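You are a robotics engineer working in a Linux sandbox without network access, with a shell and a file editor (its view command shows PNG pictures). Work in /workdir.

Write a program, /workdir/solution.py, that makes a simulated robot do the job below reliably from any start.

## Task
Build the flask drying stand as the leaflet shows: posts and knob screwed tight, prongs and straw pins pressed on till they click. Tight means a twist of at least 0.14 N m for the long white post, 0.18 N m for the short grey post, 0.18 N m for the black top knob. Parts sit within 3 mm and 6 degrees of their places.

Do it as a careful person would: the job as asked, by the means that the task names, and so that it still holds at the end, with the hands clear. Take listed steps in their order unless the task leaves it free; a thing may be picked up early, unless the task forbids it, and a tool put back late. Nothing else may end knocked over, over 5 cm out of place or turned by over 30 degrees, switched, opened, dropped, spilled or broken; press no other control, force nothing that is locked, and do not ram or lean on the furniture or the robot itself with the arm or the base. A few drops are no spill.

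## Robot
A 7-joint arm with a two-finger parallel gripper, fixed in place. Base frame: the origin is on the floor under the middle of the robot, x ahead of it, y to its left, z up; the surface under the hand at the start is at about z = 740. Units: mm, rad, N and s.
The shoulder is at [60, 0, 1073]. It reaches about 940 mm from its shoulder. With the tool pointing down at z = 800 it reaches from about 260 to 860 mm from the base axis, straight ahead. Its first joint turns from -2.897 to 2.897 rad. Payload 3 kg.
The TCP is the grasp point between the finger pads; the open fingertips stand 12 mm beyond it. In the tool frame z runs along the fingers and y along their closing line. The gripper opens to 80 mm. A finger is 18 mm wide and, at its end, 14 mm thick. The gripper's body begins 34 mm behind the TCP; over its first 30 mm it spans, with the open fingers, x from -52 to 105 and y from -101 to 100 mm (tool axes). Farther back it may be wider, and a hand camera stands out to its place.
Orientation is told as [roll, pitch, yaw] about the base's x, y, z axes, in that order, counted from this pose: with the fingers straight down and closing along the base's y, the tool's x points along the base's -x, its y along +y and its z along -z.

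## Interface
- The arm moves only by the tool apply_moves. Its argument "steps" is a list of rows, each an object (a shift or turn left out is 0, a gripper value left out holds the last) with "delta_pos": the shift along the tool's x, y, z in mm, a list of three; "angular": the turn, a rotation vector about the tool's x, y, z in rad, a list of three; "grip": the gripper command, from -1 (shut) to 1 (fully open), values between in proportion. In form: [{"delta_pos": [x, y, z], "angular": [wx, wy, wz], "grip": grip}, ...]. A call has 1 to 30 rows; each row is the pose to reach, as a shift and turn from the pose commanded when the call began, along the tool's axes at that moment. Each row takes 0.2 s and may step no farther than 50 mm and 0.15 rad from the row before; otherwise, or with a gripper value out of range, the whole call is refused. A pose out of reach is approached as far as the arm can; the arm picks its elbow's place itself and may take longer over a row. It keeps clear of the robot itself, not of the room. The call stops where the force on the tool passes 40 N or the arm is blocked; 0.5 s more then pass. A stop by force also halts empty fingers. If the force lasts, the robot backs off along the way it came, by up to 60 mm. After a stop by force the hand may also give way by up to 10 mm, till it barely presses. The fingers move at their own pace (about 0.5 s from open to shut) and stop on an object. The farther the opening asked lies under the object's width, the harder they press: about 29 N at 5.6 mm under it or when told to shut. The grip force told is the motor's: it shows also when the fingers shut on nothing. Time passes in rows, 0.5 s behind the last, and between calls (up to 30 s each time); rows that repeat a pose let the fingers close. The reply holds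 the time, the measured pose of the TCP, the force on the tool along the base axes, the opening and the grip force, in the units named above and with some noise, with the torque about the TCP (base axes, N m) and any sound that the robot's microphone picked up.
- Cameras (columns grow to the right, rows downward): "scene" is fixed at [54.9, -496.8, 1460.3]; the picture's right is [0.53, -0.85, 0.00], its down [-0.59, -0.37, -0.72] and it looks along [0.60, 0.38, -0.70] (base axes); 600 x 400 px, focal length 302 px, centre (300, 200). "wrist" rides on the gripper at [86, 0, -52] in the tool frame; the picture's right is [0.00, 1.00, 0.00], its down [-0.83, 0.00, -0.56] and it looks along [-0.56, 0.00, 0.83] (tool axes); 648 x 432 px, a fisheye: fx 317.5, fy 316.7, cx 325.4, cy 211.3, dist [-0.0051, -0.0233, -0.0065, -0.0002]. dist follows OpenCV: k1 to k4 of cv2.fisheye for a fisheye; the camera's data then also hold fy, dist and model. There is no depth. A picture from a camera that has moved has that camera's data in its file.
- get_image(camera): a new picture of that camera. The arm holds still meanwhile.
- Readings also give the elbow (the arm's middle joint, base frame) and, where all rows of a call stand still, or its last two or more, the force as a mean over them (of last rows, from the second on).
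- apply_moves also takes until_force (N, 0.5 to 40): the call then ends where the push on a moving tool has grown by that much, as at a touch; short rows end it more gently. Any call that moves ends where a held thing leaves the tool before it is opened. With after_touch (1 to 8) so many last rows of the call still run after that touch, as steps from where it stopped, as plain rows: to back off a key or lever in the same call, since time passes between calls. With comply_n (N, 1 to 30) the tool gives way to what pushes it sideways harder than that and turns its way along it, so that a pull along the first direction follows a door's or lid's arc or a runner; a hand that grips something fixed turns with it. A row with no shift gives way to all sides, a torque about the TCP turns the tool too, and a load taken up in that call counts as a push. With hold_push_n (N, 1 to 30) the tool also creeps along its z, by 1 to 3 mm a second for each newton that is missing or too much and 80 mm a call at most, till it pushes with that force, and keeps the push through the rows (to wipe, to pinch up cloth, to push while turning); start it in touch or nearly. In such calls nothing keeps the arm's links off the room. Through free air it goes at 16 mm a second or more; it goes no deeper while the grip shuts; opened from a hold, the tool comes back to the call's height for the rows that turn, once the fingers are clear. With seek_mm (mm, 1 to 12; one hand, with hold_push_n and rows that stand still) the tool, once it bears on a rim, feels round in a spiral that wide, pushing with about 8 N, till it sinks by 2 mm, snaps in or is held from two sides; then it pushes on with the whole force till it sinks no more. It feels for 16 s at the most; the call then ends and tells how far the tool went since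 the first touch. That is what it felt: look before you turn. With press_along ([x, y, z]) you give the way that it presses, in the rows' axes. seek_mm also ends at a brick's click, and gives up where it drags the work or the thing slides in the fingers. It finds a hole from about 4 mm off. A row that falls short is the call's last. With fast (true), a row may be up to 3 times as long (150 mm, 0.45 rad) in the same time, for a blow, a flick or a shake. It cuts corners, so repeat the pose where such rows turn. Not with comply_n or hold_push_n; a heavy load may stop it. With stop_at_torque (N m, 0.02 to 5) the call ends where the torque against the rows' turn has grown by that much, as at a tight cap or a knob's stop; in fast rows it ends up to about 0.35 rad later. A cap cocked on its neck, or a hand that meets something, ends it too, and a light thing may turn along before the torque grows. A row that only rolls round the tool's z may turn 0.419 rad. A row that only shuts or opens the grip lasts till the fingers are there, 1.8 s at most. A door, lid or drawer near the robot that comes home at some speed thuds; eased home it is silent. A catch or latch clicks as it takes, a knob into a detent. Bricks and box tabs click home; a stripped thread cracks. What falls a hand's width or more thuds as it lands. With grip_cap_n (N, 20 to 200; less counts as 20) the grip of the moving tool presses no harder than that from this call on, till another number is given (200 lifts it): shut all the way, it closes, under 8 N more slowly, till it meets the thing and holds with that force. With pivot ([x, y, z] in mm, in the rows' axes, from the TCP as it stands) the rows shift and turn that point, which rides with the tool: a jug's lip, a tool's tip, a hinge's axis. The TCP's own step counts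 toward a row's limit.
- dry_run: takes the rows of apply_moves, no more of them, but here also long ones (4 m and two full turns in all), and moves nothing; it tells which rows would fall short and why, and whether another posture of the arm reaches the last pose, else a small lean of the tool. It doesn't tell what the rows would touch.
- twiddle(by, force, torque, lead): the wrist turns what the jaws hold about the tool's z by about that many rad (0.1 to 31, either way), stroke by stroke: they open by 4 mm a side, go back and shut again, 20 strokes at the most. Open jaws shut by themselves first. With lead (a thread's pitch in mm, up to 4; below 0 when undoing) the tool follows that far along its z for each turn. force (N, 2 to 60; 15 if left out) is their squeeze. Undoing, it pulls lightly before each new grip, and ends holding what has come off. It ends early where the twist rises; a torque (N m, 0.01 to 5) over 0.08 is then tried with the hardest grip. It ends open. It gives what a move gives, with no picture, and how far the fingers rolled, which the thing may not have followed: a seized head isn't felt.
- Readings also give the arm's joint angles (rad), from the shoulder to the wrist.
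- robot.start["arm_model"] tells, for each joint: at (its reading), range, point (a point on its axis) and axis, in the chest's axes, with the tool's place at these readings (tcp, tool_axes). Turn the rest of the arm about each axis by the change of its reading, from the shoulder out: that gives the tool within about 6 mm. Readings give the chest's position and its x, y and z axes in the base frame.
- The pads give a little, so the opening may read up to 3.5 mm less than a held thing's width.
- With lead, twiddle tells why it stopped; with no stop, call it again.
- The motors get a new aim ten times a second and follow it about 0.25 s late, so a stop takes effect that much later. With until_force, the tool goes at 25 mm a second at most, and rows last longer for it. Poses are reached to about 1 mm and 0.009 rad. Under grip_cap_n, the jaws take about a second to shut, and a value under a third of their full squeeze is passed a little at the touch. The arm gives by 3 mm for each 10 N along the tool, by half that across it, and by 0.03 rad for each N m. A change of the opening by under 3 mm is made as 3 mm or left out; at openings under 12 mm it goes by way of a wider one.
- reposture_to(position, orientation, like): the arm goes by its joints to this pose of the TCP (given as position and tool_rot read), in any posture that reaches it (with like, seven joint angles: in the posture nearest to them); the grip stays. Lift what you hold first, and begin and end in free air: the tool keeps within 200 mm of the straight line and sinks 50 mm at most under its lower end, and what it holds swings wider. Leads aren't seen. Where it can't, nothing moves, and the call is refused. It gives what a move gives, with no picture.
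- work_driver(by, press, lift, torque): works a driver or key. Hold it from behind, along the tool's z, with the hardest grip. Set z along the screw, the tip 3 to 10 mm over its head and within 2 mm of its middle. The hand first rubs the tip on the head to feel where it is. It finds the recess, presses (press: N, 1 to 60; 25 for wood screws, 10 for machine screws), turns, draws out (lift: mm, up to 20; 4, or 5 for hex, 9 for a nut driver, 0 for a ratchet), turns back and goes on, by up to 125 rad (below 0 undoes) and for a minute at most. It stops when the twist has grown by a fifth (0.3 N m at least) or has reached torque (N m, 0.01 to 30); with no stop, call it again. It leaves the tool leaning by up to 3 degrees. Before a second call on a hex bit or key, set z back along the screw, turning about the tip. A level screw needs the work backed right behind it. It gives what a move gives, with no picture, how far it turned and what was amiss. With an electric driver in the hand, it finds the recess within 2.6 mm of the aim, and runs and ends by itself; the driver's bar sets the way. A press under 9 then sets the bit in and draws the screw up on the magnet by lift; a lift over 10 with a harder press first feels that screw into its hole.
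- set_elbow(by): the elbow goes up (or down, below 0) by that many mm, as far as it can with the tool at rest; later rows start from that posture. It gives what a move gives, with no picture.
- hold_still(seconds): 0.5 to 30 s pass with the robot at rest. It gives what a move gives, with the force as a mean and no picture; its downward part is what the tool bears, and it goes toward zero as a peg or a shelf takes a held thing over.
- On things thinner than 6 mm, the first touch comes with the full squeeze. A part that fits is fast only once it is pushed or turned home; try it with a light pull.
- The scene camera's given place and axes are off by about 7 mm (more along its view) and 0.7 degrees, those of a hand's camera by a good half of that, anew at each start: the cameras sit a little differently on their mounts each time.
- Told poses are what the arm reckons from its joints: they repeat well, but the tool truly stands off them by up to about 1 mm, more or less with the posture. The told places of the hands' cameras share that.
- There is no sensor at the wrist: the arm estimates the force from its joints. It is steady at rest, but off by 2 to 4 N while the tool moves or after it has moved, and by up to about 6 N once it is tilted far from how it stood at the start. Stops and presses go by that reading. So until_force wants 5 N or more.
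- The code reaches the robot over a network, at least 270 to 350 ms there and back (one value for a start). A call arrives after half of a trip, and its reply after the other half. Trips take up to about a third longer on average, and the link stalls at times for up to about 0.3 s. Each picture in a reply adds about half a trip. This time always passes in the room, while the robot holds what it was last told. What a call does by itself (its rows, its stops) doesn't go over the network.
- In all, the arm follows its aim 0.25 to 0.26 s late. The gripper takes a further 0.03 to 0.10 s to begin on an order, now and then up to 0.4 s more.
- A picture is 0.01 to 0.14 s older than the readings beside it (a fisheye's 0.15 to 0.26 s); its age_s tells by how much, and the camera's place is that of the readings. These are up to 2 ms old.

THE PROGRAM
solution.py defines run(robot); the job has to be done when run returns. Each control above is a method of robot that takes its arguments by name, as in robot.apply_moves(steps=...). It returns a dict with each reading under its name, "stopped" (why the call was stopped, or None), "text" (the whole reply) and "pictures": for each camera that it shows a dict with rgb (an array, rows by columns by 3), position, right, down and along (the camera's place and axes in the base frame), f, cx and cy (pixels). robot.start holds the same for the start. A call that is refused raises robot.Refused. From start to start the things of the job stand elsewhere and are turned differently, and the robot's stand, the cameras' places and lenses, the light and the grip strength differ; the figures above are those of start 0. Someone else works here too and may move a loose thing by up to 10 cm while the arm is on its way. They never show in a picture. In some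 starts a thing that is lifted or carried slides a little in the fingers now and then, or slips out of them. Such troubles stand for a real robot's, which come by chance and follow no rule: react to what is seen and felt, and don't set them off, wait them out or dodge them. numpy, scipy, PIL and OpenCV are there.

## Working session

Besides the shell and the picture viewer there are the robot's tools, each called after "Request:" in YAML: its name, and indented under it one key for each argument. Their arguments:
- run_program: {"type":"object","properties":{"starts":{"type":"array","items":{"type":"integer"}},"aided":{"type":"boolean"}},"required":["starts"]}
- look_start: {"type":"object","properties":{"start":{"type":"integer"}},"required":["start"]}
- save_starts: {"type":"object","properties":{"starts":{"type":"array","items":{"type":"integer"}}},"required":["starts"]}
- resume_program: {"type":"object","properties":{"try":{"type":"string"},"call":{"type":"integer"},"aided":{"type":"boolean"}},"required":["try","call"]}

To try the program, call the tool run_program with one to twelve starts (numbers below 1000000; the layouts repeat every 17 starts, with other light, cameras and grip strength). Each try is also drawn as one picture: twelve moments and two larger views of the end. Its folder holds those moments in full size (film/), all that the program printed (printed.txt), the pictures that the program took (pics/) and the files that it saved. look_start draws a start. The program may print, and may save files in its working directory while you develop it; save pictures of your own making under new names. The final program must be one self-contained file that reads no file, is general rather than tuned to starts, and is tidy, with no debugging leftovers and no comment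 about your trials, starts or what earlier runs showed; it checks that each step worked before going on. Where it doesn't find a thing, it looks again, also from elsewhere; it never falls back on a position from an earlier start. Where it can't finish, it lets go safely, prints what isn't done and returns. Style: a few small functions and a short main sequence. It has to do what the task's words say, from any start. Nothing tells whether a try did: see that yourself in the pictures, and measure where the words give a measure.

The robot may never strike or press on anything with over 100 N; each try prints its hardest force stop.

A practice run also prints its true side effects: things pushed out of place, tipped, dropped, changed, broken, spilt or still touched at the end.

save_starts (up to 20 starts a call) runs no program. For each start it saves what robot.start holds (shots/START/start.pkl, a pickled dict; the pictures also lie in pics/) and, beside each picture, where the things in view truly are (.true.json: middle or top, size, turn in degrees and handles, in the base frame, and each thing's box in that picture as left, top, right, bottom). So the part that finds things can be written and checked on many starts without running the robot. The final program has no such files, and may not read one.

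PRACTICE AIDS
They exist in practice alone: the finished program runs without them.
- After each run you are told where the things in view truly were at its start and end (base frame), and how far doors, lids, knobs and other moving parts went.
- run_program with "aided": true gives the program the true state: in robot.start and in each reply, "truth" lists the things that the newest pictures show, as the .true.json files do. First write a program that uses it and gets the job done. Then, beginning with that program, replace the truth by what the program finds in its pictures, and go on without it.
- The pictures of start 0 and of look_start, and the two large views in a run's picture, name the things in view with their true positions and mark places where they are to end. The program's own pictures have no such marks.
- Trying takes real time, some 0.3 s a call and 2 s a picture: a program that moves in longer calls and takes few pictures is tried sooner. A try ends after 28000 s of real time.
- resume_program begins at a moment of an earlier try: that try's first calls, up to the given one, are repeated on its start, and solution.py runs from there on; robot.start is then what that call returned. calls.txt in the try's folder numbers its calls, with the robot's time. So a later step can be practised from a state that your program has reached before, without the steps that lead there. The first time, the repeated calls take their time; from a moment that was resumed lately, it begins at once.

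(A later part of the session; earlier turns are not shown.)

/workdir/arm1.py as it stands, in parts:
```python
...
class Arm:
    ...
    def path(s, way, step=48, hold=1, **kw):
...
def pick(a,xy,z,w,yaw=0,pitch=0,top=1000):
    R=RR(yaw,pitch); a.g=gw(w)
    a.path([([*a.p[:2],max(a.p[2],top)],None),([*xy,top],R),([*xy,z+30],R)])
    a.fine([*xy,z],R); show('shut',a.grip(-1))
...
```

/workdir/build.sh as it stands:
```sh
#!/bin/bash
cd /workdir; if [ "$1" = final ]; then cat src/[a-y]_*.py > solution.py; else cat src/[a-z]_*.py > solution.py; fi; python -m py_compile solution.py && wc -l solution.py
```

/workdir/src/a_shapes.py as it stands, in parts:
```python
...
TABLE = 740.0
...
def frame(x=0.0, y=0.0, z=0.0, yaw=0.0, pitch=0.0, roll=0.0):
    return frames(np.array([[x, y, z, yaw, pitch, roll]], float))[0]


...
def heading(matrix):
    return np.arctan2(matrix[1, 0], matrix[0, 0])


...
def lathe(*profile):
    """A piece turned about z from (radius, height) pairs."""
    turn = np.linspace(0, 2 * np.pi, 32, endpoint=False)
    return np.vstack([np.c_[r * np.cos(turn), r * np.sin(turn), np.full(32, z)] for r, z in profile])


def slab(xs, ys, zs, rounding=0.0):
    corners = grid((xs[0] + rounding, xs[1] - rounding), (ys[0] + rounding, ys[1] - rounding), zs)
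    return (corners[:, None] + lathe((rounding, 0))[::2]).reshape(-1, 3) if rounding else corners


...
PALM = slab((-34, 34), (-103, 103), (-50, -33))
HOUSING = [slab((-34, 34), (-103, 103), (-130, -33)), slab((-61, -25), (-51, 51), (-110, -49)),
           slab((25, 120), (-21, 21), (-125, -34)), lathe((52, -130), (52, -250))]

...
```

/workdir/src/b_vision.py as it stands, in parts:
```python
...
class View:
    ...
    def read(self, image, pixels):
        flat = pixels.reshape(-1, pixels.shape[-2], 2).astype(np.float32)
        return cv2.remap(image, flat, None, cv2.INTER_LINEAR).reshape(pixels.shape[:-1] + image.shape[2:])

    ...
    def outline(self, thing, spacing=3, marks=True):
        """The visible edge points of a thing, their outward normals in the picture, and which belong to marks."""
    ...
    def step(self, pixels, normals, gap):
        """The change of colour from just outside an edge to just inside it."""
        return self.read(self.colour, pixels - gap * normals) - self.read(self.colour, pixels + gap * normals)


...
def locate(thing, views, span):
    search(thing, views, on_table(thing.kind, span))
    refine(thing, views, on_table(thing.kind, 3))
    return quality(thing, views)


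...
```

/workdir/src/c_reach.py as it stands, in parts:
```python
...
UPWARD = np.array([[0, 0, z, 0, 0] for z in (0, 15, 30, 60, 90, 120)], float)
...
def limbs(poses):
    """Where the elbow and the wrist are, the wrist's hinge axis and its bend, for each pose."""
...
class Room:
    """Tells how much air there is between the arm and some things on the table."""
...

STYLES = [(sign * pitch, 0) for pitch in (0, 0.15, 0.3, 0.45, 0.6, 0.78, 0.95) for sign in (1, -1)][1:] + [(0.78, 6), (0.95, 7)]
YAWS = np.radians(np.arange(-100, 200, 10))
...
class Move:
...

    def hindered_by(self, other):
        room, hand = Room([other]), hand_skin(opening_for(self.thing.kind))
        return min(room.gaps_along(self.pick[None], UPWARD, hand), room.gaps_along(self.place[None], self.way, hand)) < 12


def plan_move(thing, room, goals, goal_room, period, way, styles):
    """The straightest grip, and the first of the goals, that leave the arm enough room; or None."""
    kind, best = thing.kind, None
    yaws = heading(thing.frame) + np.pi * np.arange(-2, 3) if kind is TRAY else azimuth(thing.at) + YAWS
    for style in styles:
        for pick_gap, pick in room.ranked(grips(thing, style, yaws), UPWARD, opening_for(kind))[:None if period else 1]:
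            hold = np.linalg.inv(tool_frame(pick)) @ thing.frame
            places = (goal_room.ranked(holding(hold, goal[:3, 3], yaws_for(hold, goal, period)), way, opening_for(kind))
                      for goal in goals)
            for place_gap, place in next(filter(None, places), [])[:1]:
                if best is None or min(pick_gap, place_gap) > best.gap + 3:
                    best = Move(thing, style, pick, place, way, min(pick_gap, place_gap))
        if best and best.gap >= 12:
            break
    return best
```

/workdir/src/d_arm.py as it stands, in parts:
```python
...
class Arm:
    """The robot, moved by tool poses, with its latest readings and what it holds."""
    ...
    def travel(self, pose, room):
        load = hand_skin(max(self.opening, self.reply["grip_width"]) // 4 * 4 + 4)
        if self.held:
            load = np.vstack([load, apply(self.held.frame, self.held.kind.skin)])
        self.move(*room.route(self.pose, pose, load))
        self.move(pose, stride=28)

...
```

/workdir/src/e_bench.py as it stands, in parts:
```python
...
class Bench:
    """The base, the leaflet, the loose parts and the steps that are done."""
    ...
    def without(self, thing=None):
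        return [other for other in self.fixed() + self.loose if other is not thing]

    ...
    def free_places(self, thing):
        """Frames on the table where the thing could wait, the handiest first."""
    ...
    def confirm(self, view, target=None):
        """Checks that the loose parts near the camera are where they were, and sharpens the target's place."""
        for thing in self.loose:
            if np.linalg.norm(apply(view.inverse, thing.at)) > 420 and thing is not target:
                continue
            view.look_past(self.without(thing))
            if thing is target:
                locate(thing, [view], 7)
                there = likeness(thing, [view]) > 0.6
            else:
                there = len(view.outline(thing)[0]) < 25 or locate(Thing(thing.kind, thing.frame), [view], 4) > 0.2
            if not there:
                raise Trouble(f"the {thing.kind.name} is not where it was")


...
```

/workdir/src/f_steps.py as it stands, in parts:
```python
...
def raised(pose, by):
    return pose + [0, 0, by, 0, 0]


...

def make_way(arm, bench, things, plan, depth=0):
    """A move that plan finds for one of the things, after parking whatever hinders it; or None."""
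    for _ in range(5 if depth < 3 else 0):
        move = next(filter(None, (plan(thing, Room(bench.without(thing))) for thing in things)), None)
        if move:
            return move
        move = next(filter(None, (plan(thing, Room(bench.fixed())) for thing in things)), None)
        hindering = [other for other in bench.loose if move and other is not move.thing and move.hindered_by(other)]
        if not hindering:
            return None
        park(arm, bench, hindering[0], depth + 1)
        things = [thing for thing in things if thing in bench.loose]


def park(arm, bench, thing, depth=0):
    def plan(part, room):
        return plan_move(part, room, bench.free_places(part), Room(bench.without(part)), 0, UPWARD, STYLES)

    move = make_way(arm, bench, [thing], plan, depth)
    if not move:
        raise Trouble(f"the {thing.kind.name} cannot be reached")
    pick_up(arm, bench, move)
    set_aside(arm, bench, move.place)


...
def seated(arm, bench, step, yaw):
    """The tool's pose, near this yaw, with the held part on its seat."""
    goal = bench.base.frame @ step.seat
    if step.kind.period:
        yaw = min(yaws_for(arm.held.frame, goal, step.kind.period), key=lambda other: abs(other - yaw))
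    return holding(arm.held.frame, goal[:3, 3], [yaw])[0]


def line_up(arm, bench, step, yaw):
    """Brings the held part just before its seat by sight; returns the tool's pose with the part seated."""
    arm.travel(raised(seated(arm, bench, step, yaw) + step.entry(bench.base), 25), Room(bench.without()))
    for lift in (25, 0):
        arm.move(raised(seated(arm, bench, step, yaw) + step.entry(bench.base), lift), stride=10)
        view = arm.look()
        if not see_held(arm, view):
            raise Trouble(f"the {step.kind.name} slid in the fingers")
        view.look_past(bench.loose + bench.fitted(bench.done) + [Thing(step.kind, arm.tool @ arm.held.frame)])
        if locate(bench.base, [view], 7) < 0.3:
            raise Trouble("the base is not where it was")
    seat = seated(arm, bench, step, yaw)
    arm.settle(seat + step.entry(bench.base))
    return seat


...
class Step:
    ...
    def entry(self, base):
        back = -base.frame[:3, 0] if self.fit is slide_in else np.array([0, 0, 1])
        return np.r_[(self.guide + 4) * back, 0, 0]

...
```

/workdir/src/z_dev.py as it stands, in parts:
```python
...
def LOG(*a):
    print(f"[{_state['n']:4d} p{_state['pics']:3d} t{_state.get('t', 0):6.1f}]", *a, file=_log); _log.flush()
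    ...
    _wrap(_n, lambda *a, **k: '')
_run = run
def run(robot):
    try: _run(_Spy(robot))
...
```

```bash
cd /workdir && python - <<'EOF'
def sub(p,*pairs):
    s=open(p).read()
    for a,b in pairs:
        assert s.count(a)==1,(p,a,s.count(a))
        s=s.replace(a,b)
    open(p,'w').write(s)
sub('src/a_shapes.py',('''HOUSING = [slab((-34, 34), (-103, 103), (-130, -33)), slab((-61, -25), (-51, 51), (-110, -49)),
           slab((25, 120), (-21, 21), (-125, -34)), lathe((52, -130), (52, -250))]''',
'''HOUSING = [slab((-33, 33), (-102, 102), (-130, -33.5)), lathe((52, -130), (52, -250)),
           np.vstack([slab((-55, -25), (-51, 51), (-45,)), slab((-61, -25), (-51, 51), (-110, -62))]),
           np.vstack([slab((25, 100), (-21, 21), (-49,)), slab((25, 120), (-21, 21), (-125, -75))])]'''))
sub('src/c_reach.py',("(0, 0.15, 0.3, 0.45, 0.6, 0.78, 0.95)","(0, 0.08, 0.16, 0.3, 0.45, 0.6, 0.78, 0.95)"),("if best and best.gap >= 12:","if best and best.gap >= 9:"))
sub('src/f_steps.py',('''def make_way(arm, bench, things, plan, depth=0):
    """A move that plan finds for one of the things, after parking whatever hinders it; or None."""
    for _ in range(5 if depth < 3 else 0):''','''def make_way(arm, bench, things, plan, waiting=()):
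    """A move that plan finds for one of the things, after parking whatever hinders it; or None."""
    for _ in range(6 if len(waiting) < 3 else 0):'''),
("park(arm, bench, hindering[0], depth + 1)","park(arm, bench, hindering[0], (*waiting, move))"),
('''def park(arm, bench, thing, depth=0):
    def plan(part, room):
        return plan_move(part, room, bench.free_places(part), Room(bench.without(part)), 0, UPWARD, STYLES)

    move = make_way(arm, bench, [thing], plan, depth)''','''def park(arm, bench, thing, waiting=()):
    """Moves a part to a free place, out of the way of the moves that are waiting."""
    def plan(part, room):
        places = [place for place in bench.free_places(part) if not any(move.passes(place) for move in waiting)]
        return plan_move(part, room, places, Room(bench.without(part)), 0, UPWARD, STYLES)

    move = make_way(arm, bench, [thing], plan, waiting)'''),
('''    arm.travel(raised(seated(arm, bench, step, yaw) + step.entry(bench.base), 25), Room(bench.without()))
    for lift in (25, 0):
''','''    entry = seated(arm, bench, step, yaw) + step.entry(bench.base)
    lifts = max(25, TABLE + 150 - entry[2]), 0
    arm.travel(raised(entry, lifts[0]), Room(bench.without()))
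    for lift in lifts:
'''),
("        if locate(bench.base, [view], 7) < 0.3:","        if len(view.outline(bench.base)[0]) > 100 and locate(bench.base, [view], 7) < 0.3:"))
sub('src/c_reach.py',('''    def hindered_by(self, other):''','''    def passes(self, place):
        """Whether the hand or the forearm comes over this place on the table."""
        _, wrist, _, _ = limbs(np.array([self.pick, self.place]))
        return np.linalg.norm(np.vstack([wrist[:, :2], self.pick[:2], self.place[:2]]) - place[:2, 3], axis=1).min() < 160

    def hindered_by(self, other):'''))
EOF
cat > tmp/sub.py <<'EOF'
def sub(p,*pairs):
    p='/workdir/src/'+p; s=open(p).read()
    for a,b in pairs:
        assert s.count(a)==1,(p,a,s.count(a))
        s=s.replace(a,b)
    open(p,'w').write(s)
EOF
cd tmp; (python t10.py "[3,9,6]" > o1.txt &  python t10.py "[11,12]" > o2.txt; wait); grep -h -E "START|PARK|TROUBLE|knob|tray" o1.txt o2.txt
```

```text
START 3 [725.14 -19.06 740.  ]
   lid dish         [499. -88.] (0, 0) yaw  -11 -> -28 gap 25 PARK [ 408. -188.] h 800 t 1
   straw pin        [856.  60.] (0, 0) yaw    4 ->   3 gap 25 PARK [576. 340.] h 1000 t 11
   prong tip        [851. 115.] (-0.08, 0) yaw  -12 ->  18 gap 8 PARK [504. 148.] h 850 t 14
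   drip tray        [409. 284.] (0, 0) yaw  110 -> 180 gap 11 h 825 t 16
   long white post  [ 884. -311.] (-0.6, 0) yaw   -1 -> -34 gap 15 PARK [ 648. -260.] h 894 t 16
   top knob         [ 563. -299.] (0, 0) yaw   89 ->  -2 gap 13 h 1004 t 19
START 9 [ 726.35 -119.93  740.  ]
   flask prong      [842. 129.] (0, 0) yaw    9 ->  30 gap 25 PARK [576. 292.] h 908 t 6
   prong tip        [864.  26.] (-0.08, 0) yaw   -8 -> -38 gap 9 PARK [624. 124.] h 875 t 7
   drip tray        [516.  -9.] (0, 0) yaw   14 ->  -0 gap 11 h 825 t 9
   lid dish         [ 723. -563.] (-0.6, 0) yaw  -20 ->  64 gap 9 PARK [ 336. -404.] h 875 t 11
   top knob         [ 759. -330.] (0, 0) yaw   95 ->   0 gap 13 h 1004 t 13
START 6 [775.18 -70.58 740.  ]
   prong tip        [640. -70.] (0, 0) yaw   23 -> -32 gap 9 PARK [ 480. -260.] h 925 t 1
   prong tip        [533. -37.] (0, 0) yaw  -45 ->  28 gap 25 PARK [432. 196.] h 800 t 1
   flask prong      [ 609. -140.] (0, 0) yaw  -14 -> -29 gap 25 PARK [ 696. -356.] h 908 t 3
   drip tray        [550.  97.] (0, 0) yaw  -55 -> 180 gap 11 h 825 t 4
   flask prong      [ 835. -375.] (0.45, 0) yaw  114 -> -46 gap 25 PARK [ 432. -380.] h 1033 t 9
   flask prong      [ 696. -356.] (0, 0) yaw  -29 -> -55 gap 25 PARK [ 432. -524.] h 883 t 10
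   top knob         [ 767. -424.] (0.3, 0) yaw   99 -> -29 gap 25 PARK [ 696. -356.] h 800 t 11
   top knob         [ 696. -356.] (0, 0) yaw  -29 ->   5 gap 13 h 1004 t 11
   flask prong      [916. 269.] (0.78, 0) yaw  167 -> 190 gap 25 PARK [744. 244.] h 883 t 17
START 11 [726.27 -18.71 740.  ]
   prong tip        [ 847. -250.] (0.3, 0) yaw  152 ->  89 gap 12 PARK [ 744. -260.] h 800 t 2
   flask prong      [590. -50.] (0, 0) yaw   -5 -> -28 gap 25 PARK [ 408. -188.] h 908 t 6
   short grey post  [861. -30.] (-0.08, 0) yaw   28 ->  20 gap 14 PARK [720. 244.] h 868 t 11
   top knob         [ 857. -106.] (-0.08, 0) yaw   -8 -> -75 gap 10 PARK [ 624. -260.] h 825 t 14
   brush cup        [527.  75.] (0, 0) yaw    9 ->  19 gap 25 PARK [480. 148.] h 825 t 15
   drip tray        [467. 334.] (0, 0) yaw   14 -> 180 gap 11 h 850 t 16
   top knob         [ 624. -260.] (0, 0) yaw  -75 ->  -2 gap 13 h 1004 t 19
START 12 [724.68  80.54 740.  ]
   short grey post  [552. 102.] (0, 0) yaw   12 ->  35 gap 25 PARK [408. 244.] h 818 t 2
   top knob         [867.   2.] (-0.08, 0) yaw  -10 -> -14 gap 11 PARK [ 648. -260.] h 900 t 5
   drip tray        [407.  12.] (0, 0) yaw  -99 -> 180 gap 11 h 825 t 6
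   top knob         [ 648. -260.] (0, 0) yaw  -24 ->   7 gap 13 h 1004 t 9
```

```bash
cd /workdir && python - <<'EOF'
import sys; sys.path.insert(0,'tmp')
from sub import sub
sub('c_reach.py',('''    kind, best = thing.kind, None
''','''    kind, moves = thing.kind, []
'''),('''            for place_gap, place in next(filter(None, places), [])[:1]:
                if best is None or min(pick_gap, place_gap) > best.gap + 3:
                    best = Move(thing, style, pick, place, way, min(pick_gap, place_gap))
        if best and best.gap >= 9:
            break
    return best''','''            for place_gap, place in next(filter(None, places), [])[:1]:
                moves.append(Move(thing, style, pick, place, way, min(pick_gap, place_gap)))
        if any(move.gap >= 9 for move in moves):
            break
    return max(moves, key=lambda move: move.gap - 5 * abs(move.style[0]) - 0.7 * abs(move.place[3]), default=None)'''))
sub('z_dev.py',('''_run = run
''','''import pickle as _pk
_B = []; _snaps = []
_binit = Bench.__init__
def _bi(self): _binit(self); _B.append(self)
Bench.__init__ = _bi
_look = Arm.look
def _lk(self):
    import sys
    v = _look(self); b = _B[0]; fr = sys._getframe(1)
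    dump = lambda ts: [(t.kind.name, t.frame.copy()) for t in ts if t]
    tgt = fr.f_locals.get('thing')
    _snaps.append(dict(pic=_state['pics'], by=fr.f_code.co_name, tool=self.tool.copy(), w=self.reply['grip_width'], mount=self.mount.copy(), held=dump([self.held]),
                       fixed=dump(b.fixed() if b.leaflet else []), loose=dump(b.loose), target=b.loose.index(tgt) if tgt in b.loose else None, done=len(b.done)))
    _pk.dump(_snaps, open('snaps.pkl', 'wb'))
    return v
Arm.look = _lk
_confirm = Bench.confirm
def _cf(self, view, target=None):
    try: _confirm(self, view, target)
    except Trouble as e:
        LOG('! confirm', e)
        if not LENIENT: raise
    if target: LOG('< target', target.at, round(heading(target.frame), 3))
Bench.confirm = _cf
LENIENT = True
_run = run
'''))
sub('e_bench.py',('''        for thing in self.loose:
            if np.linalg''','''        for thing in sorted(self.loose, key=lambda thing: thing is not target):
            if np.linalg'''))
EOF
./build.sh
```

```text
1171 solution.py
```

Request:
run_program:
  starts: [1,2,3,4,5,6,7,8]

```text
start 1: the program crashed; ended at 537 s after 288 calls; force stops 0; side effects: none; picture: runs/018_start1/film.png
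truly, at the start (base frame, mm): white drip tray middle [453.0, 302.0, 750.0], turned 62.0 degrees; green prong tip middle [585.0, 50.0, 752.0], turned -109.0 degrees; green prong tip middle [615.0, 481.0, 752.0], turned -41.0 degrees; green prong tip middle [706.0, -247.0, 752.0], turned -160.0 degrees; green prong tip middle [806.0, -247.0, 752.0], turned -13.0 degrees; brush cup middle [607.0, 541.0, 776.0], turned 95.0 degrees; green lid dish middle [556.0, -157.0, 750.0], turned 163.0 degrees; seal hanger middle [739.0, -351.0, 750.0], turned 68.0 degrees; flask prong middle [894.0, 384.0, 809.0], turned 13.0 degrees; flask prong middle [481.0, 501.0, 809.0], turned -121.0 degrees; flask prong middle [586.0, -286.0, 809.0], turned -57.0 degrees; flask prong middle [710.0, -116.0, 809.0], turned 102.0 degrees; straw pin middle [801.0, 307.0, 790.0], turned -115.0 degrees; straw pin middle [676.0, 319.0, 790.0], turned -78.0 degrees; long white post middle [828.0, -354.0, 795.0], turned 80.0 degrees; short grey post middle [597.0, -15.0, 782.0], turned -132.0 degrees
truly, at the end (base frame, mm): white drip tray middle [682.0, 80.0, 758.0], turned -90.0 degrees; green prong tip middle [432.0, -93.0, 752.0], turned -128.0 degrees; green prong tip middle [615.0, 481.0, 752.0], turned -41.0 degrees; green prong tip middle [706.0, -247.0, 752.0], turned -160.0 degrees; green prong tip middle [806.0, -247.0, 752.0], turned -13.0 degrees; brush cup middle [607.0, 541.0, 776.0], turned 95.0 degrees; green lid dish middle [556.0, -157.0, 750.0], turned 163.0 degrees; seal hanger middle [739.0, -351.0, 750.0], turned 68.0 degrees; flask prong middle [894.0, 384.0, 809.0], turned 13.0 degrees; flask prong middle [481.0, 501.0, 809.0], turned -121.0 degrees; flask prong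 middle [586.0, -286.0, 809.0], turned -57.0 degrees; flask prong middle [710.0, -116.0, 809.0], turned 102.0 degrees; straw pin middle [801.0, 307.0, 790.0], turned -115.0 degrees; straw pin middle [676.0, 319.0, 790.0], turned -78.0 degrees; long white post middle [765.0, 81.0, 833.0], turned -39.0 degrees; short grey post middle [455.0, -259.0, 782.0], turned -164.0 degrees
Trying again: the long white post slipped out of the fingers.
Trying again: the long white post does not get tight.
Traceback (most recent call last):
  File "solution.py", line 1092, in run
    carry_out(arm, bench, step)
    ~~~~~~~~~^^^^^^^^^^^^^^^^^^
  File "solution.py", line 1129, in g
    try: r = f(*a, **k)
             ~^^^^^^^^^
  File "solution.py", line 1066, in carry_out
    step.fit(arm, step, line_up(arm, bench, step, yaw))
    ~~~~~~~~^^^^^^^^^^^^^^^^^^^^^^^^^^^^^^^^^^^^^^^^^^^
  File "solution.py", line 1030, in screw_on
    raise Trouble(f"the {step.kind.name} does not get tight")
<run_path>.Trouble: the long white post does not get tight

During handling of the above exception, another exception occurred:

Traceback (most recent call last):
  File "solution.py", line 1169, in run
    try: _run(_Spy(robot))
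         ~~~~^^^^^^^^^^^^^
  File "solution.py", line 1097, in run
    take_stock(arm, bench)
    ~~~~~~~~~~^^^^^^^^^^^^
  File "solution.py", line 1129, in g
    try: r = f(*a, **k)
             ~^^^^^^^^^
  File "solution.py", line 806, in take_stock
    arm.move(np.r_[arm.pose[:2], max(arm.pose[2], 1060), arm.pose[3:]])
    ~~~~~~~~^^^^^^^^^^^^^^^^^^^^^^^^^^^^^^^^^^^^^^^^^^^^^^^^^^^^^^^^^^^
  File "solution.py", line 670, in move
    poses = within_reach(np.vstack(legs))
                         ~~~~~~~~~^^^^^^
ValueError: need at least one array to concatenate

start 2: the program crashed; ended at 190 s after 84 calls; force stops 0; side effects: none; picture: runs/018_start2/film.png
truly, at the start (base frame, mm): white drip tray middle [512.0, 319.0, 750.0], turned -81.0 degrees; green prong tip middle [499.0, 217.0, 752.0], turned -31.0 degrees; green prong tip middle [476.0, 514.0, 752.0], turned -85.0 degrees; green prong tip middle [738.0, -110.0, 752.0], turned 140.0 degrees; green prong tip middle [851.0, -205.0, 752.0], turned 14.0 degrees; brush cup middle [686.0, 497.0, 776.0], turned -89.0 degrees; green lid dish middle [510.0, -225.0, 750.0], turned -92.0 degrees; seal hanger middle [634.0, -302.0, 750.0], turned 114.0 degrees; flask prong middle [860.0, -26.0, 809.0], turned -15.0 degrees; flask prong middle [804.0, 308.0, 809.0], turned 61.0 degrees; flask prong middle [528.0, 147.0, 809.0], turned -61.0 degrees; flask prong middle [897.0, -277.0, 809.0], turned 29.0 degrees; straw pin middle [658.0, 273.0, 790.0], turned -103.0 degrees; straw pin middle [713.0, 308.0, 790.0], turned -63.0 degrees; long white post middle [600.0, -150.0, 795.0], turned 146.0 degrees; short grey post middle [829.0, -391.0, 782.0], turned -36.0 degrees
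truly, at the end (base frame, mm): white drip tray middle [528.0, 364.0, 795.0], turned -72.0 degrees; green prong tip middle [499.0, 217.0, 752.0], turned -31.0 degrees; green prong tip middle [476.0, 514.0, 752.0], turned -85.0 degrees; green prong tip middle [738.0, -110.0, 752.0], turned 140.0 degrees; green prong tip middle [851.0, -205.0, 752.0], turned 14.0 degrees; brush cup middle [688.0, 560.0, 776.0], turned -152.0 degrees; green lid dish middle [510.0, -225.0, 750.0], turned -92.0 degrees; seal hanger middle [634.0, -302.0, 750.0], turned 114.0 degrees; flask prong middle [860.0, -26.0, 809.0], turned -15.0 degrees; flask prong middle [805.0, 313.0, 809.0], turned 57.0 degrees; flask prong middle [360.0, 244.0, 809.0], turned -39.0 degrees; flask prong middle [897.0, -277.0, 809.0], turned 29.0 degrees; long white post middle [600.0, -150.0, 795.0], turned 146.0 degrees; short grey post middle [829.0, -391.0, 782.0], turned -36.0 degrees; black top knob middle [462.0, 7.0, 751.0], turned 45.0 degrees; drying stand base middle [624.0, 394.0, 782.0], turned -73.0 degrees
Trying again: the tray does not go into its slot.
Traceback (most recent call last):
  File "solution.py", line 1092, in run
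    carry_out(arm, bench, step)
    ~~~~~~~~~^^^^^^^^^^^^^^^^^^
  File "solution.py", line 1129, in g
    try: r = f(*a, **k)
             ~^^^^^^^^^
  File "solution.py", line 1066, in carry_out
    step.fit(arm, step, line_up(arm, bench, step, yaw))
    ~~~~~~~~^^^^^^^^^^^^^^^^^^^^^^^^^^^^^^^^^^^^^^^^^^^
  File "solution.py", line 982, in slide_in
    raise Trouble("the tray does not go into its slot")
<run_path>.Trouble: the tray does not go into its slot

During handling of the above exception, another exception occurred:

Traceback (most recent call last):
  File "solution.py", line 1169, in run
    try: _run(_Spy(robot))
         ~~~~^^^^^^^^^^^^^
  File "solution.py", line 1097, in run
    take_stock(arm, bench)
    ~~~~~~~~~~^^^^^^^^^^^^
  File "solution.py", line 1129, in g
    try: r = f(*a, **k)
             ~^^^^^^^^^
  File "solution.py", line 806, in take_stock
    arm.move(np.r_[arm.pose[:2], max(arm.pose[2], 1060), arm.pose[3:]])
    ~~~~~~~~^^^^^^^^^^^^^^^^^^^^^^^^^^^^^^^^^^^^^^^^^^^^^^^^^^^^^^^^^^^
  File "solution.py", line 670, in move
    poses = within_reach(np.vstack(legs))
                         ~~~~~~~~~^^^^^^
ValueError: need at least one array to concatenate

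start 3: the program ran to its end; ended at 242 s after 105 calls; force stops 0; side effects: none; picture: runs/018_start3/film.png
truly, at the start (base frame, mm): white drip tray middle [405.0, 295.0, 750.0], turned -160.0 degrees; green prong tip middle [675.0, 394.0, 752.0], turned -154.0 degrees; green prong tip middle [851.0, 114.0, 752.0], turned -88.0 degrees; green prong tip middle [671.0, -416.0, 752.0], turned -147.0 degrees; green prong tip middle [536.0, -224.0, 752.0], turned 88.0 degrees; brush cup middle [823.0, 305.0, 776.0], turned -51.0 degrees; green lid dish middle [499.0, -88.0, 750.0], turned 103.0 degrees; seal hanger middle [754.0, -335.0, 750.0], turned -108.0 degrees; flask prong middle [656.0, 259.0, 809.0], turned 161.0 degrees; flask prong middle [634.0, 468.0, 809.0], turned -152.0 degrees; flask prong middle [732.0, -223.0, 809.0], turned 166.0 degrees; flask prong middle [616.0, -360.0, 809.0], turned 94.0 degrees; straw pin middle [856.0, 59.0, 790.0], turned -89.0 degrees; straw pin middle [762.0, 257.0, 790.0], turned -87.0 degrees; long white post middle [884.0, -311.0, 795.0], turned 157.0 degrees; short grey post middle [591.0, -174.0, 782.0], turned -67.0 degrees
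truly, at the end (base frame, mm): white drip tray middle [422.0, 301.0, 766.0], turned 131.0 degrees; green prong tip middle [675.0, 394.0, 752.0], turned -154.0 degrees; green prong tip middle [482.0, 157.0, 750.0], turned -135.0 degrees; green prong tip middle [671.0, -416.0, 752.0], turned -147.0 degrees; green prong tip middle [536.0, -224.0, 752.0], turned 88.0 degrees; brush cup middle [823.0, 305.0, 776.0], turned -51.0 degrees; green lid dish middle [407.0, -187.0, 750.0], turned 86.0 degrees; seal hanger middle [754.0, -335.0, 750.0], turned -108.0 degrees; flask prong middle [656.0, 259.0, 809.0], turned 161.0 degrees; flask prong middle [634.0, 468.0, 809.0], turned -152.0 degrees; flask prong middle [732.0, -223.0, 809.0], turned 166.0 degrees; flask prong middle [616.0, -360.0, 809.0], turned 94.0 degrees; straw pin middle [574.0, 340.0, 790.0], turned -90.0 degrees; straw pin middle [762.0, 257.0, 790.0], turned -87.0 degrees; long white post middle [884.0, -311.0, 795.0], turned 157.0 degrees; short grey post middle [591.0, -174.0, 782.0], turned -67.0 degrees
Trying again: the tray does not go into its slot.
Stopped: the arm did not get through: out of its reach.
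Not done: drip tray, long white post, lid dish, short grey post, seal hanger, top knob, brush cup, straw pin, straw pin, flask prong, flask prong, flask prong, flask prong, prong tip, prong tip, prong tip, prong tip.

start 4: the program crashed; ended at 482 s after 245 calls; force stops 0; side effects: none; picture: runs/018_start4/film.png
truly, at the start (base frame, mm): white drip tray middle [512.0, 102.0, 750.0], turned 118.0 degrees; green prong tip middle [718.0, 263.0, 752.0], turned -140.0 degrees; green prong tip middle [652.0, 280.0, 752.0], turned -82.0 degrees; green prong tip middle [762.0, -231.0, 752.0], turned -114.0 degrees; green prong tip middle [506.0, -143.0, 752.0], turned 90.0 degrees; brush cup middle [703.0, 373.0, 776.0], turned 17.0 degrees; green lid dish middle [359.0, -363.0, 750.0], turned 134.0 degrees; seal hanger middle [580.0, -377.0, 750.0], turned 30.0 degrees; flask prong middle [564.0, -39.0, 809.0], turned -3.0 degrees; flask prong middle [797.0, 275.0, 809.0], turned -78.0 degrees; flask prong middle [643.0, -233.0, 809.0], turned 159.0 degrees; flask prong middle [599.0, -147.0, 809.0], turned 89.0 degrees; straw pin middle [667.0, 232.0, 790.0], turned -85.0 degrees; straw pin middle [727.0, 208.0, 790.0], turned -101.0 degrees; long white post middle [561.0, -284.0, 795.0], turned -126.0 degrees; short grey post middle [356.0, -164.0, 782.0], turned -34.0 degrees
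truly, at the end (base frame, mm): white drip tray middle [684.0, -18.0, 758.0], turned -91.0 degrees; green prong tip middle [718.0, 263.0, 752.0], turned -140.0 degrees; green prong tip middle [652.0, 280.0, 752.0], turned -82.0 degrees; green prong tip middle [762.0, -231.0, 752.0], turned -114.0 degrees; green prong tip middle [506.0, -143.0, 752.0], turned 90.0 degrees; brush cup middle [703.0, 373.0, 776.0], turned 17.0 degrees; green lid dish middle [359.0, -363.0, 750.0], turned 134.0 degrees; seal hanger middle [580.0, -377.0, 750.0], turned 30.0 degrees; flask prong middle [456.0, -236.0, 809.0], turned -19.0 degrees; flask prong middle [797.0, 275.0, 809.0], turned -78.0 degrees; flask prong middle [643.0, -233.0, 809.0], turned 159.0 degrees; flask prong middle [599.0, -147.0, 809.0], turned 89.0 degrees; straw pin middle [667.0, 232.0, 790.0], turned -85.0 degrees; straw pin middle [727.0, 208.0, 790.0], turned -101.0 degrees; long white post middle [765.0, -19.0, 833.0], turned -139.0 degrees; short grey post middle [356.0, -164.0, 782.0], turned -34.0 degrees
Trying again: the long white post does not get tight.
Traceback (most recent call last):
  File "solution.py", line 1092, in run
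    carry_out(arm, bench, step)
    ~~~~~~~~~^^^^^^^^^^^^^^^^^^
  File "solution.py", line 1129, in g
    try: r = f(*a, **k)
             ~^^^^^^^^^
  File "solution.py", line 1066, in carry_out
    step.fit(arm, step, line_up(arm, bench, step, yaw))
    ~~~~~~~~^^^^^^^^^^^^^^^^^^^^^^^^^^^^^^^^^^^^^^^^^^^
  File "solution.py", line 1030, in screw_on
    raise Trouble(f"the {step.kind.name} does not get tight")
<run_path>.Trouble: the long white post does not get tight

During handling of the above exception, another exception occurred:

Traceback (most recent call last):
  File "solution.py", line 1169, in run
    try: _run(_Spy(robot))
         ~~~~^^^^^^^^^^^^^
  File "solution.py", line 1097, in run
    take_stock(arm, bench)
    ~~~~~~~~~~^^^^^^^^^^^^
  File "solution.py", line 1129, in g
    try: r = f(*a, **k)
             ~^^^^^^^^^
  File "solution.py", line 806, in take_stock
    arm.move(np.r_[arm.pose[:2], max(arm.pose[2], 1060), arm.pose[3:]])
    ~~~~~~~~^^^^^^^^^^^^^^^^^^^^^^^^^^^^^^^^^^^^^^^^^^^^^^^^^^^^^^^^^^^
  File "solution.py", line 670, in move
    poses = within_reach(np.vstack(legs))
                         ~~~~~~~~~^^^^^^
ValueError: need at least one array to concatenate

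start 5: the program crashed; ended at 856 s after 440 calls; force stops 0; side effects: none; picture: runs/018_start5/film.png
truly, at the start (base frame, mm): white drip tray middle [432.0, 73.0, 750.0], turned 102.0 degrees; green prong tip middle [660.0, 100.0, 752.0], turned 4.0 degrees; green prong tip middle [578.0, -39.0, 752.0], turned -6.0 degrees; green prong tip middle [623.0, -614.0, 752.0], turned 10.0 degrees; green prong tip middle [419.0, -359.0, 752.0], turned 168.0 degrees; brush cup middle [520.0, 272.0, 776.0], turned 27.0 degrees; green lid dish middle [524.0, -283.0, 750.0], turned -83.0 degrees; seal hanger middle [836.0, -423.0, 750.0], turned 95.0 degrees; flask prong middle [563.0, 24.0, 809.0], turned 164.0 degrees; flask prong middle [581.0, 93.0, 809.0], turned 97.0 degrees; flask prong middle [847.0, -178.0, 809.0], turned 57.0 degrees; flask prong middle [599.0, -451.0, 809.0], turned -45.0 degrees; straw pin middle [779.0, 71.0, 790.0], turned -56.0 degrees; straw pin middle [686.0, 202.0, 790.0], turned -58.0 degrees; long white post middle [764.0, -520.0, 795.0], turned -114.0 degrees; short grey post middle [592.0, -147.0, 782.0], turned 164.0 degrees
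truly, at the end (base frame, mm): white drip tray middle [687.0, -119.0, 758.0], turned -91.0 degrees; green prong tip middle [660.0, 100.0, 752.0], turned 4.0 degrees; green prong tip middle [431.0, 340.0, 752.0], turned 69.0 degrees; green prong tip middle [419.0, -359.0, 752.0], turned 168.0 degrees; brush cup middle [527.0, 315.0, 776.0], turned 11.0 degrees; green lid dish middle [524.0, -283.0, 750.0], turned -83.0 degrees; seal hanger middle [836.0, -423.0, 750.0], turned 95.0 degrees; flask prong middle [563.0, 24.0, 809.0], turned 164.0 degrees; flask prong middle [625.0, 316.0, 809.0], turned 75.0 degrees; flask prong middle [360.0, -452.0, 809.0], turned -146.0 degrees; flask prong middle [599.0, -451.0, 809.0], turned -45.0 degrees; straw pin middle [779.0, 71.0, 790.0], turned -56.0 degrees; straw pin middle [686.0, 202.0, 790.0], turned -58.0 degrees; long white post middle [768.0, -120.0, 833.0], turned 151.0 degrees; short grey post middle [335.0, -282.0, 782.0], turned 133.0 degrees; black top knob middle [383.0, 220.0, 751.0], turned 144.0 degrees
Trying again: the fingers did not get the drip tray.
Trying again: the drip tray slid in the fingers.
Trying again: the long white post does not get tight.
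Traceback (most recent call last):
  File "solution.py", line 1092, in run
    carry_out(arm, bench, step)
    ~~~~~~~~~^^^^^^^^^^^^^^^^^^
  File "solution.py", line 1129, in g
    try: r = f(*a, **k)
             ~^^^^^^^^^
  File "solution.py", line 1066, in carry_out
    step.fit(arm, step, line_up(arm, bench, step, yaw))
    ~~~~~~~~^^^^^^^^^^^^^^^^^^^^^^^^^^^^^^^^^^^^^^^^^^^
  File "solution.py", line 1030, in screw_on
    raise Trouble(f"the {step.kind.name} does not get tight")
<run_path>.Trouble: the long white post does not get tight

During handling of the above exception, another exception occurred:

Traceback (most recent call last):
  File "solution.py", line 1169, in run
    try: _run(_Spy(robot))
         ~~~~^^^^^^^^^^^^^
  File "solution.py", line 1097, in run
    take_stock(arm, bench)
    ~~~~~~~~~~^^^^^^^^^^^^
  File "solution.py", line 1129, in g
    try: r = f(*a, **k)
             ~^^^^^^^^^
  File "solution.py", line 806, in take_stock
    arm.move(np.r_[arm.pose[:2], max(arm.pose[2], 1060), arm.pose[3:]])
    ~~~~~~~~^^^^^^^^^^^^^^^^^^^^^^^^^^^^^^^^^^^^^^^^^^^^^^^^^^^^^^^^^^^
  File "solution.py", line 670, in move
    poses = within_reach(np.vstack(legs))
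                         ~~~~~~~~~^^^^^^
ValueError: need at least one array to concatenate

start 6: the program ran to its end; ended at 210 s after 103 calls; force stops 0; side effects: ds tray is still touched; picture: runs/018_start6/film.png
truly, at the start (base frame, mm): white drip tray middle [557.0, 87.0, 750.0], turned 35.0 degrees; green prong tip middle [534.0, 332.0, 752.0], turned -91.0 degrees; green prong tip middle [550.0, 271.0, 752.0], turned 81.0 degrees; green prong tip middle [640.0, -69.0, 752.0], turned -140.0 degrees; green prong tip middle [533.0, -37.0, 752.0], turned 135.0 degrees; brush cup middle [654.0, 229.0, 776.0], turned -137.0 degrees; green lid dish middle [619.0, -240.0, 750.0], turned -93.0 degrees; seal hanger middle [468.0, -155.0, 750.0], turned 84.0 degrees; flask prong middle [635.0, 405.0, 809.0], turned 126.0 degrees; flask prong middle [916.0, 269.0, 809.0], turned 95.0 degrees; flask prong middle [608.0, -139.0, 809.0], turned 13.0 degrees; flask prong middle [835.0, -373.0, 809.0], turned -4.0 degrees; straw pin middle [846.0, 150.0, 790.0], turned -72.0 degrees; straw pin middle [851.0, 237.0, 790.0], turned -93.0 degrees; long white post middle [615.0, -420.0, 795.0], turned -40.0 degrees; short grey post middle [510.0, -372.0, 782.0], turned -150.0 degrees
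truly, at the end (base frame, mm): white drip tray middle [515.0, 3.0, 1008.0], turned -88.0 degrees; green prong tip middle [534.0, 332.0, 752.0], turned -91.0 degrees; green prong tip middle [550.0, 271.0, 752.0], turned 81.0 degrees; green prong tip middle [480.0, -260.0, 752.0], turned 165.0 degrees; green prong tip middle [431.0, 195.0, 752.0], turned -153.0 degrees; brush cup middle [634.0, 284.0, 776.0], turned 172.0 degrees; green lid dish middle [619.0, -240.0, 750.0], turned -93.0 degrees; seal hanger middle [468.0, -155.0, 750.0], turned 84.0 degrees; flask prong middle [635.0, 405.0, 809.0], turned 126.0 degrees; flask prong middle [916.0, 269.0, 809.0], turned 95.0 degrees; flask prong middle [695.0, -355.0, 809.0], turned -2.0 degrees; flask prong middle [835.0, -373.0, 809.0], turned -4.0 degrees; straw pin middle [846.0, 150.0, 790.0], turned -72.0 degrees; straw pin middle [851.0, 237.0, 790.0], turned -93.0 degrees; long white post middle [615.0, -420.0, 795.0], turned -40.0 degrees; short grey post middle [510.0, -372.0, 782.0], turned -150.0 degrees
Trying again: the tray does not go into its slot.
Stopped: the drip tray slipped out of the fingers.
Not done: drip tray, long white post, lid dish, short grey post, seal hanger, top knob, brush cup, straw pin, straw pin, flask prong, flask prong, flask prong, flask prong, prong tip, prong tip, prong tip, prong tip.

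start 7: the program crashed; ended at 127 s after 37 calls; force stops 0; side effects: none; picture: runs/018_start7/film.png
truly, at the start (base frame, mm): white drip tray middle [409.0, 186.0, 750.0], turned -19.0 degrees; green prong tip middle [626.0, 291.0, 752.0], turned -43.0 degrees; green prong tip middle [799.0, 182.0, 752.0], turned 20.0 degrees; green prong tip middle [480.0, -223.0, 752.0], turned -38.0 degrees; green prong tip middle [538.0, -144.0, 752.0], turned 36.0 degrees; brush cup middle [814.0, 271.0, 776.0], turned 39.0 degrees; green lid dish middle [538.0, -25.0, 750.0], turned -66.0 degrees; seal hanger middle [564.0, -376.0, 750.0], turned 162.0 degrees; flask prong middle [700.0, 241.0, 809.0], turned 111.0 degrees; flask prong middle [941.0, 190.0, 809.0], turned 103.0 degrees; flask prong middle [808.0, -438.0, 809.0], turned 22.0 degrees; flask prong middle [613.0, -511.0, 809.0], turned -173.0 degrees; straw pin middle [666.0, 125.0, 790.0], turned -111.0 degrees; straw pin middle [589.0, 94.0, 790.0], turned -97.0 degrees; long white post middle [413.0, -432.0, 795.0], turned -101.0 degrees; short grey post middle [747.0, -314.0, 782.0], turned 53.0 degrees
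truly, at the end (base frame, mm): white drip tray middle [409.0, 186.0, 750.0], turned -19.0 degrees; green prong tip middle [626.0, 291.0, 752.0], turned -43.0 degrees; green prong tip middle [799.0, 182.0, 752.0], turned 20.0 degrees; green prong tip middle [480.0, -223.0, 752.0], turned -38.0 degrees; green prong tip middle [538.0, -144.0, 752.0], turned 36.0 degrees; brush cup middle [814.0, 271.0, 776.0], turned 39.0 degrees; green lid dish middle [538.0, -25.0, 750.0], turned -66.0 degrees; seal hanger middle [564.0, -376.0, 750.0], turned 162.0 degrees; flask prong middle [700.0, 241.0, 809.0], turned 111.0 degrees; flask prong middle [941.0, 190.0, 809.0], turned 103.0 degrees; flask prong middle [808.0, -438.0, 809.0], turned 22.0 degrees; flask prong middle [613.0, -511.0, 809.0], turned -173.0 degrees; straw pin middle [666.0, 125.0, 790.0], turned -111.0 degrees; straw pin middle [589.0, 94.0, 790.0], turned -97.0 degrees; long white post middle [413.0, -432.0, 795.0], turned -101.0 degrees; short grey post middle [747.0, -314.0, 782.0], turned 53.0 degrees
Traceback (most recent call last):
  File "solution.py", line 1169, in run
    try: _run(_Spy(robot))
         ~~~~^^^^^^^^^^^^^
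  File "solution.py", line 1088, in run
    take_stock(arm, bench, find_base(arm, bench))
    ~~~~~~~~~~^^^^^^^^^^^^^^^^^^^^^^^^^^^^^^^^^^^
  File "solution.py", line 1129, in g
    try: r = f(*a, **k)
             ~^^^^^^^^^
  File "solution.py", line 806, in take_stock
    arm.move(np.r_[arm.pose[:2], max(arm.pose[2], 1060), arm.pose[3:]])
    ~~~~~~~~^^^^^^^^^^^^^^^^^^^^^^^^^^^^^^^^^^^^^^^^^^^^^^^^^^^^^^^^^^^
  File "solution.py", line 670, in move
    poses = within_reach(np.vstack(legs))
                         ~~~~~~~~~^^^^^^
ValueError: need at least one array to concatenate

start 8: the program crashed; ended at 152 s after 65 calls; force stops 0; side effects: ds tray is still touched; picture: runs/018_start8/film.png
truly, at the start (base frame, mm): white drip tray middle [432.0, 141.0, 750.0], turned 68.0 degrees; green prong tip middle [693.0, 272.0, 752.0], turned 66.0 degrees; green prong tip middle [593.0, 458.0, 752.0], turned -8.0 degrees; green prong tip middle [554.0, -6.0, 752.0], turned -79.0 degrees; green prong tip middle [442.0, -45.0, 752.0], turned -87.0 degrees; brush cup middle [594.0, 363.0, 776.0], turned -86.0 degrees; green lid dish middle [555.0, -145.0, 750.0], turned -90.0 degrees; seal hanger middle [812.0, -328.0, 750.0], turned 69.0 degrees; flask prong middle [915.0, 308.0, 809.0], turned 107.0 degrees; flask prong middle [843.0, 336.0, 809.0], turned 1.0 degrees; flask prong middle [748.0, -202.0, 809.0], turned -92.0 degrees; flask prong middle [467.0, -183.0, 809.0], turned -64.0 degrees; straw pin middle [591.0, 254.0, 790.0], turned -97.0 degrees; straw pin middle [622.0, 301.0, 790.0], turned -95.0 degrees; long white post middle [524.0, -320.0, 795.0], turned -111.0 degrees; short grey post middle [716.0, -409.0, 782.0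], turned -30.0 degrees
truly, at the end (base frame, mm): white drip tray middle [528.0, 7.0, 1014.0], turned -88.0 degrees; green prong tip middle [598.0, 276.0, 751.0], turned -19.0 degrees; green prong tip middle [428.0, 647.0, 752.0], turned 59.0 degrees; green prong tip middle [554.0, -6.0, 752.0], turned -79.0 degrees; green prong tip middle [442.0, -45.0, 752.0], turned -87.0 degrees; brush cup middle [346.0, 328.0, 763.0], turned 25.0 degrees; green lid dish middle [555.0, -145.0, 750.0], turned -90.0 degrees; seal hanger middle [812.0, -328.0, 750.0], turned 69.0 degrees; flask prong middle [915.0, 308.0, 809.0], turned 107.0 degrees; flask prong middle [843.0, 336.0, 809.0], turned 1.0 degrees; flask prong middle [748.0, -202.0, 809.0], turned -92.0 degrees; flask prong middle [467.0, -183.0, 809.0], turned -64.0 degrees; straw pin middle [532.0, 275.0, 758.0], turned -111.0 degrees; straw pin middle [525.0, 325.0, 751.0], turned -91.0 degrees; long white post middle [524.0, -320.0, 795.0], turned -111.0 degrees; short grey post middle [716.0, -409.0, 782.0], turned -30.0 degrees
Trying again: the tray does not go into its slot.
Stopped: the drip tray slipped out of the fingers.
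Traceback (most recent call last):
  File "solution.py", line 1169, in run
    try: _run(_Spy(robot))
         ~~~~^^^^^^^^^^^^^
  File "solution.py", line 1102, in run
    arm.move(np.r_[arm.pose[:2], 1060, arm.pose[3:]], OVERVIEW[1])
    ~~~~~~~~^^^^^^^^^^^^^^^^^^^^^^^^^^^^^^^^^^^^^^^^^^^^^^^^^^^^^^
  File "solution.py", line 673, in move
    raise Trouble(f"the arm did not get through: {stopped or 'out of its reach'}")
<run_path>.Trouble: the arm did not get through: out of its reach
```

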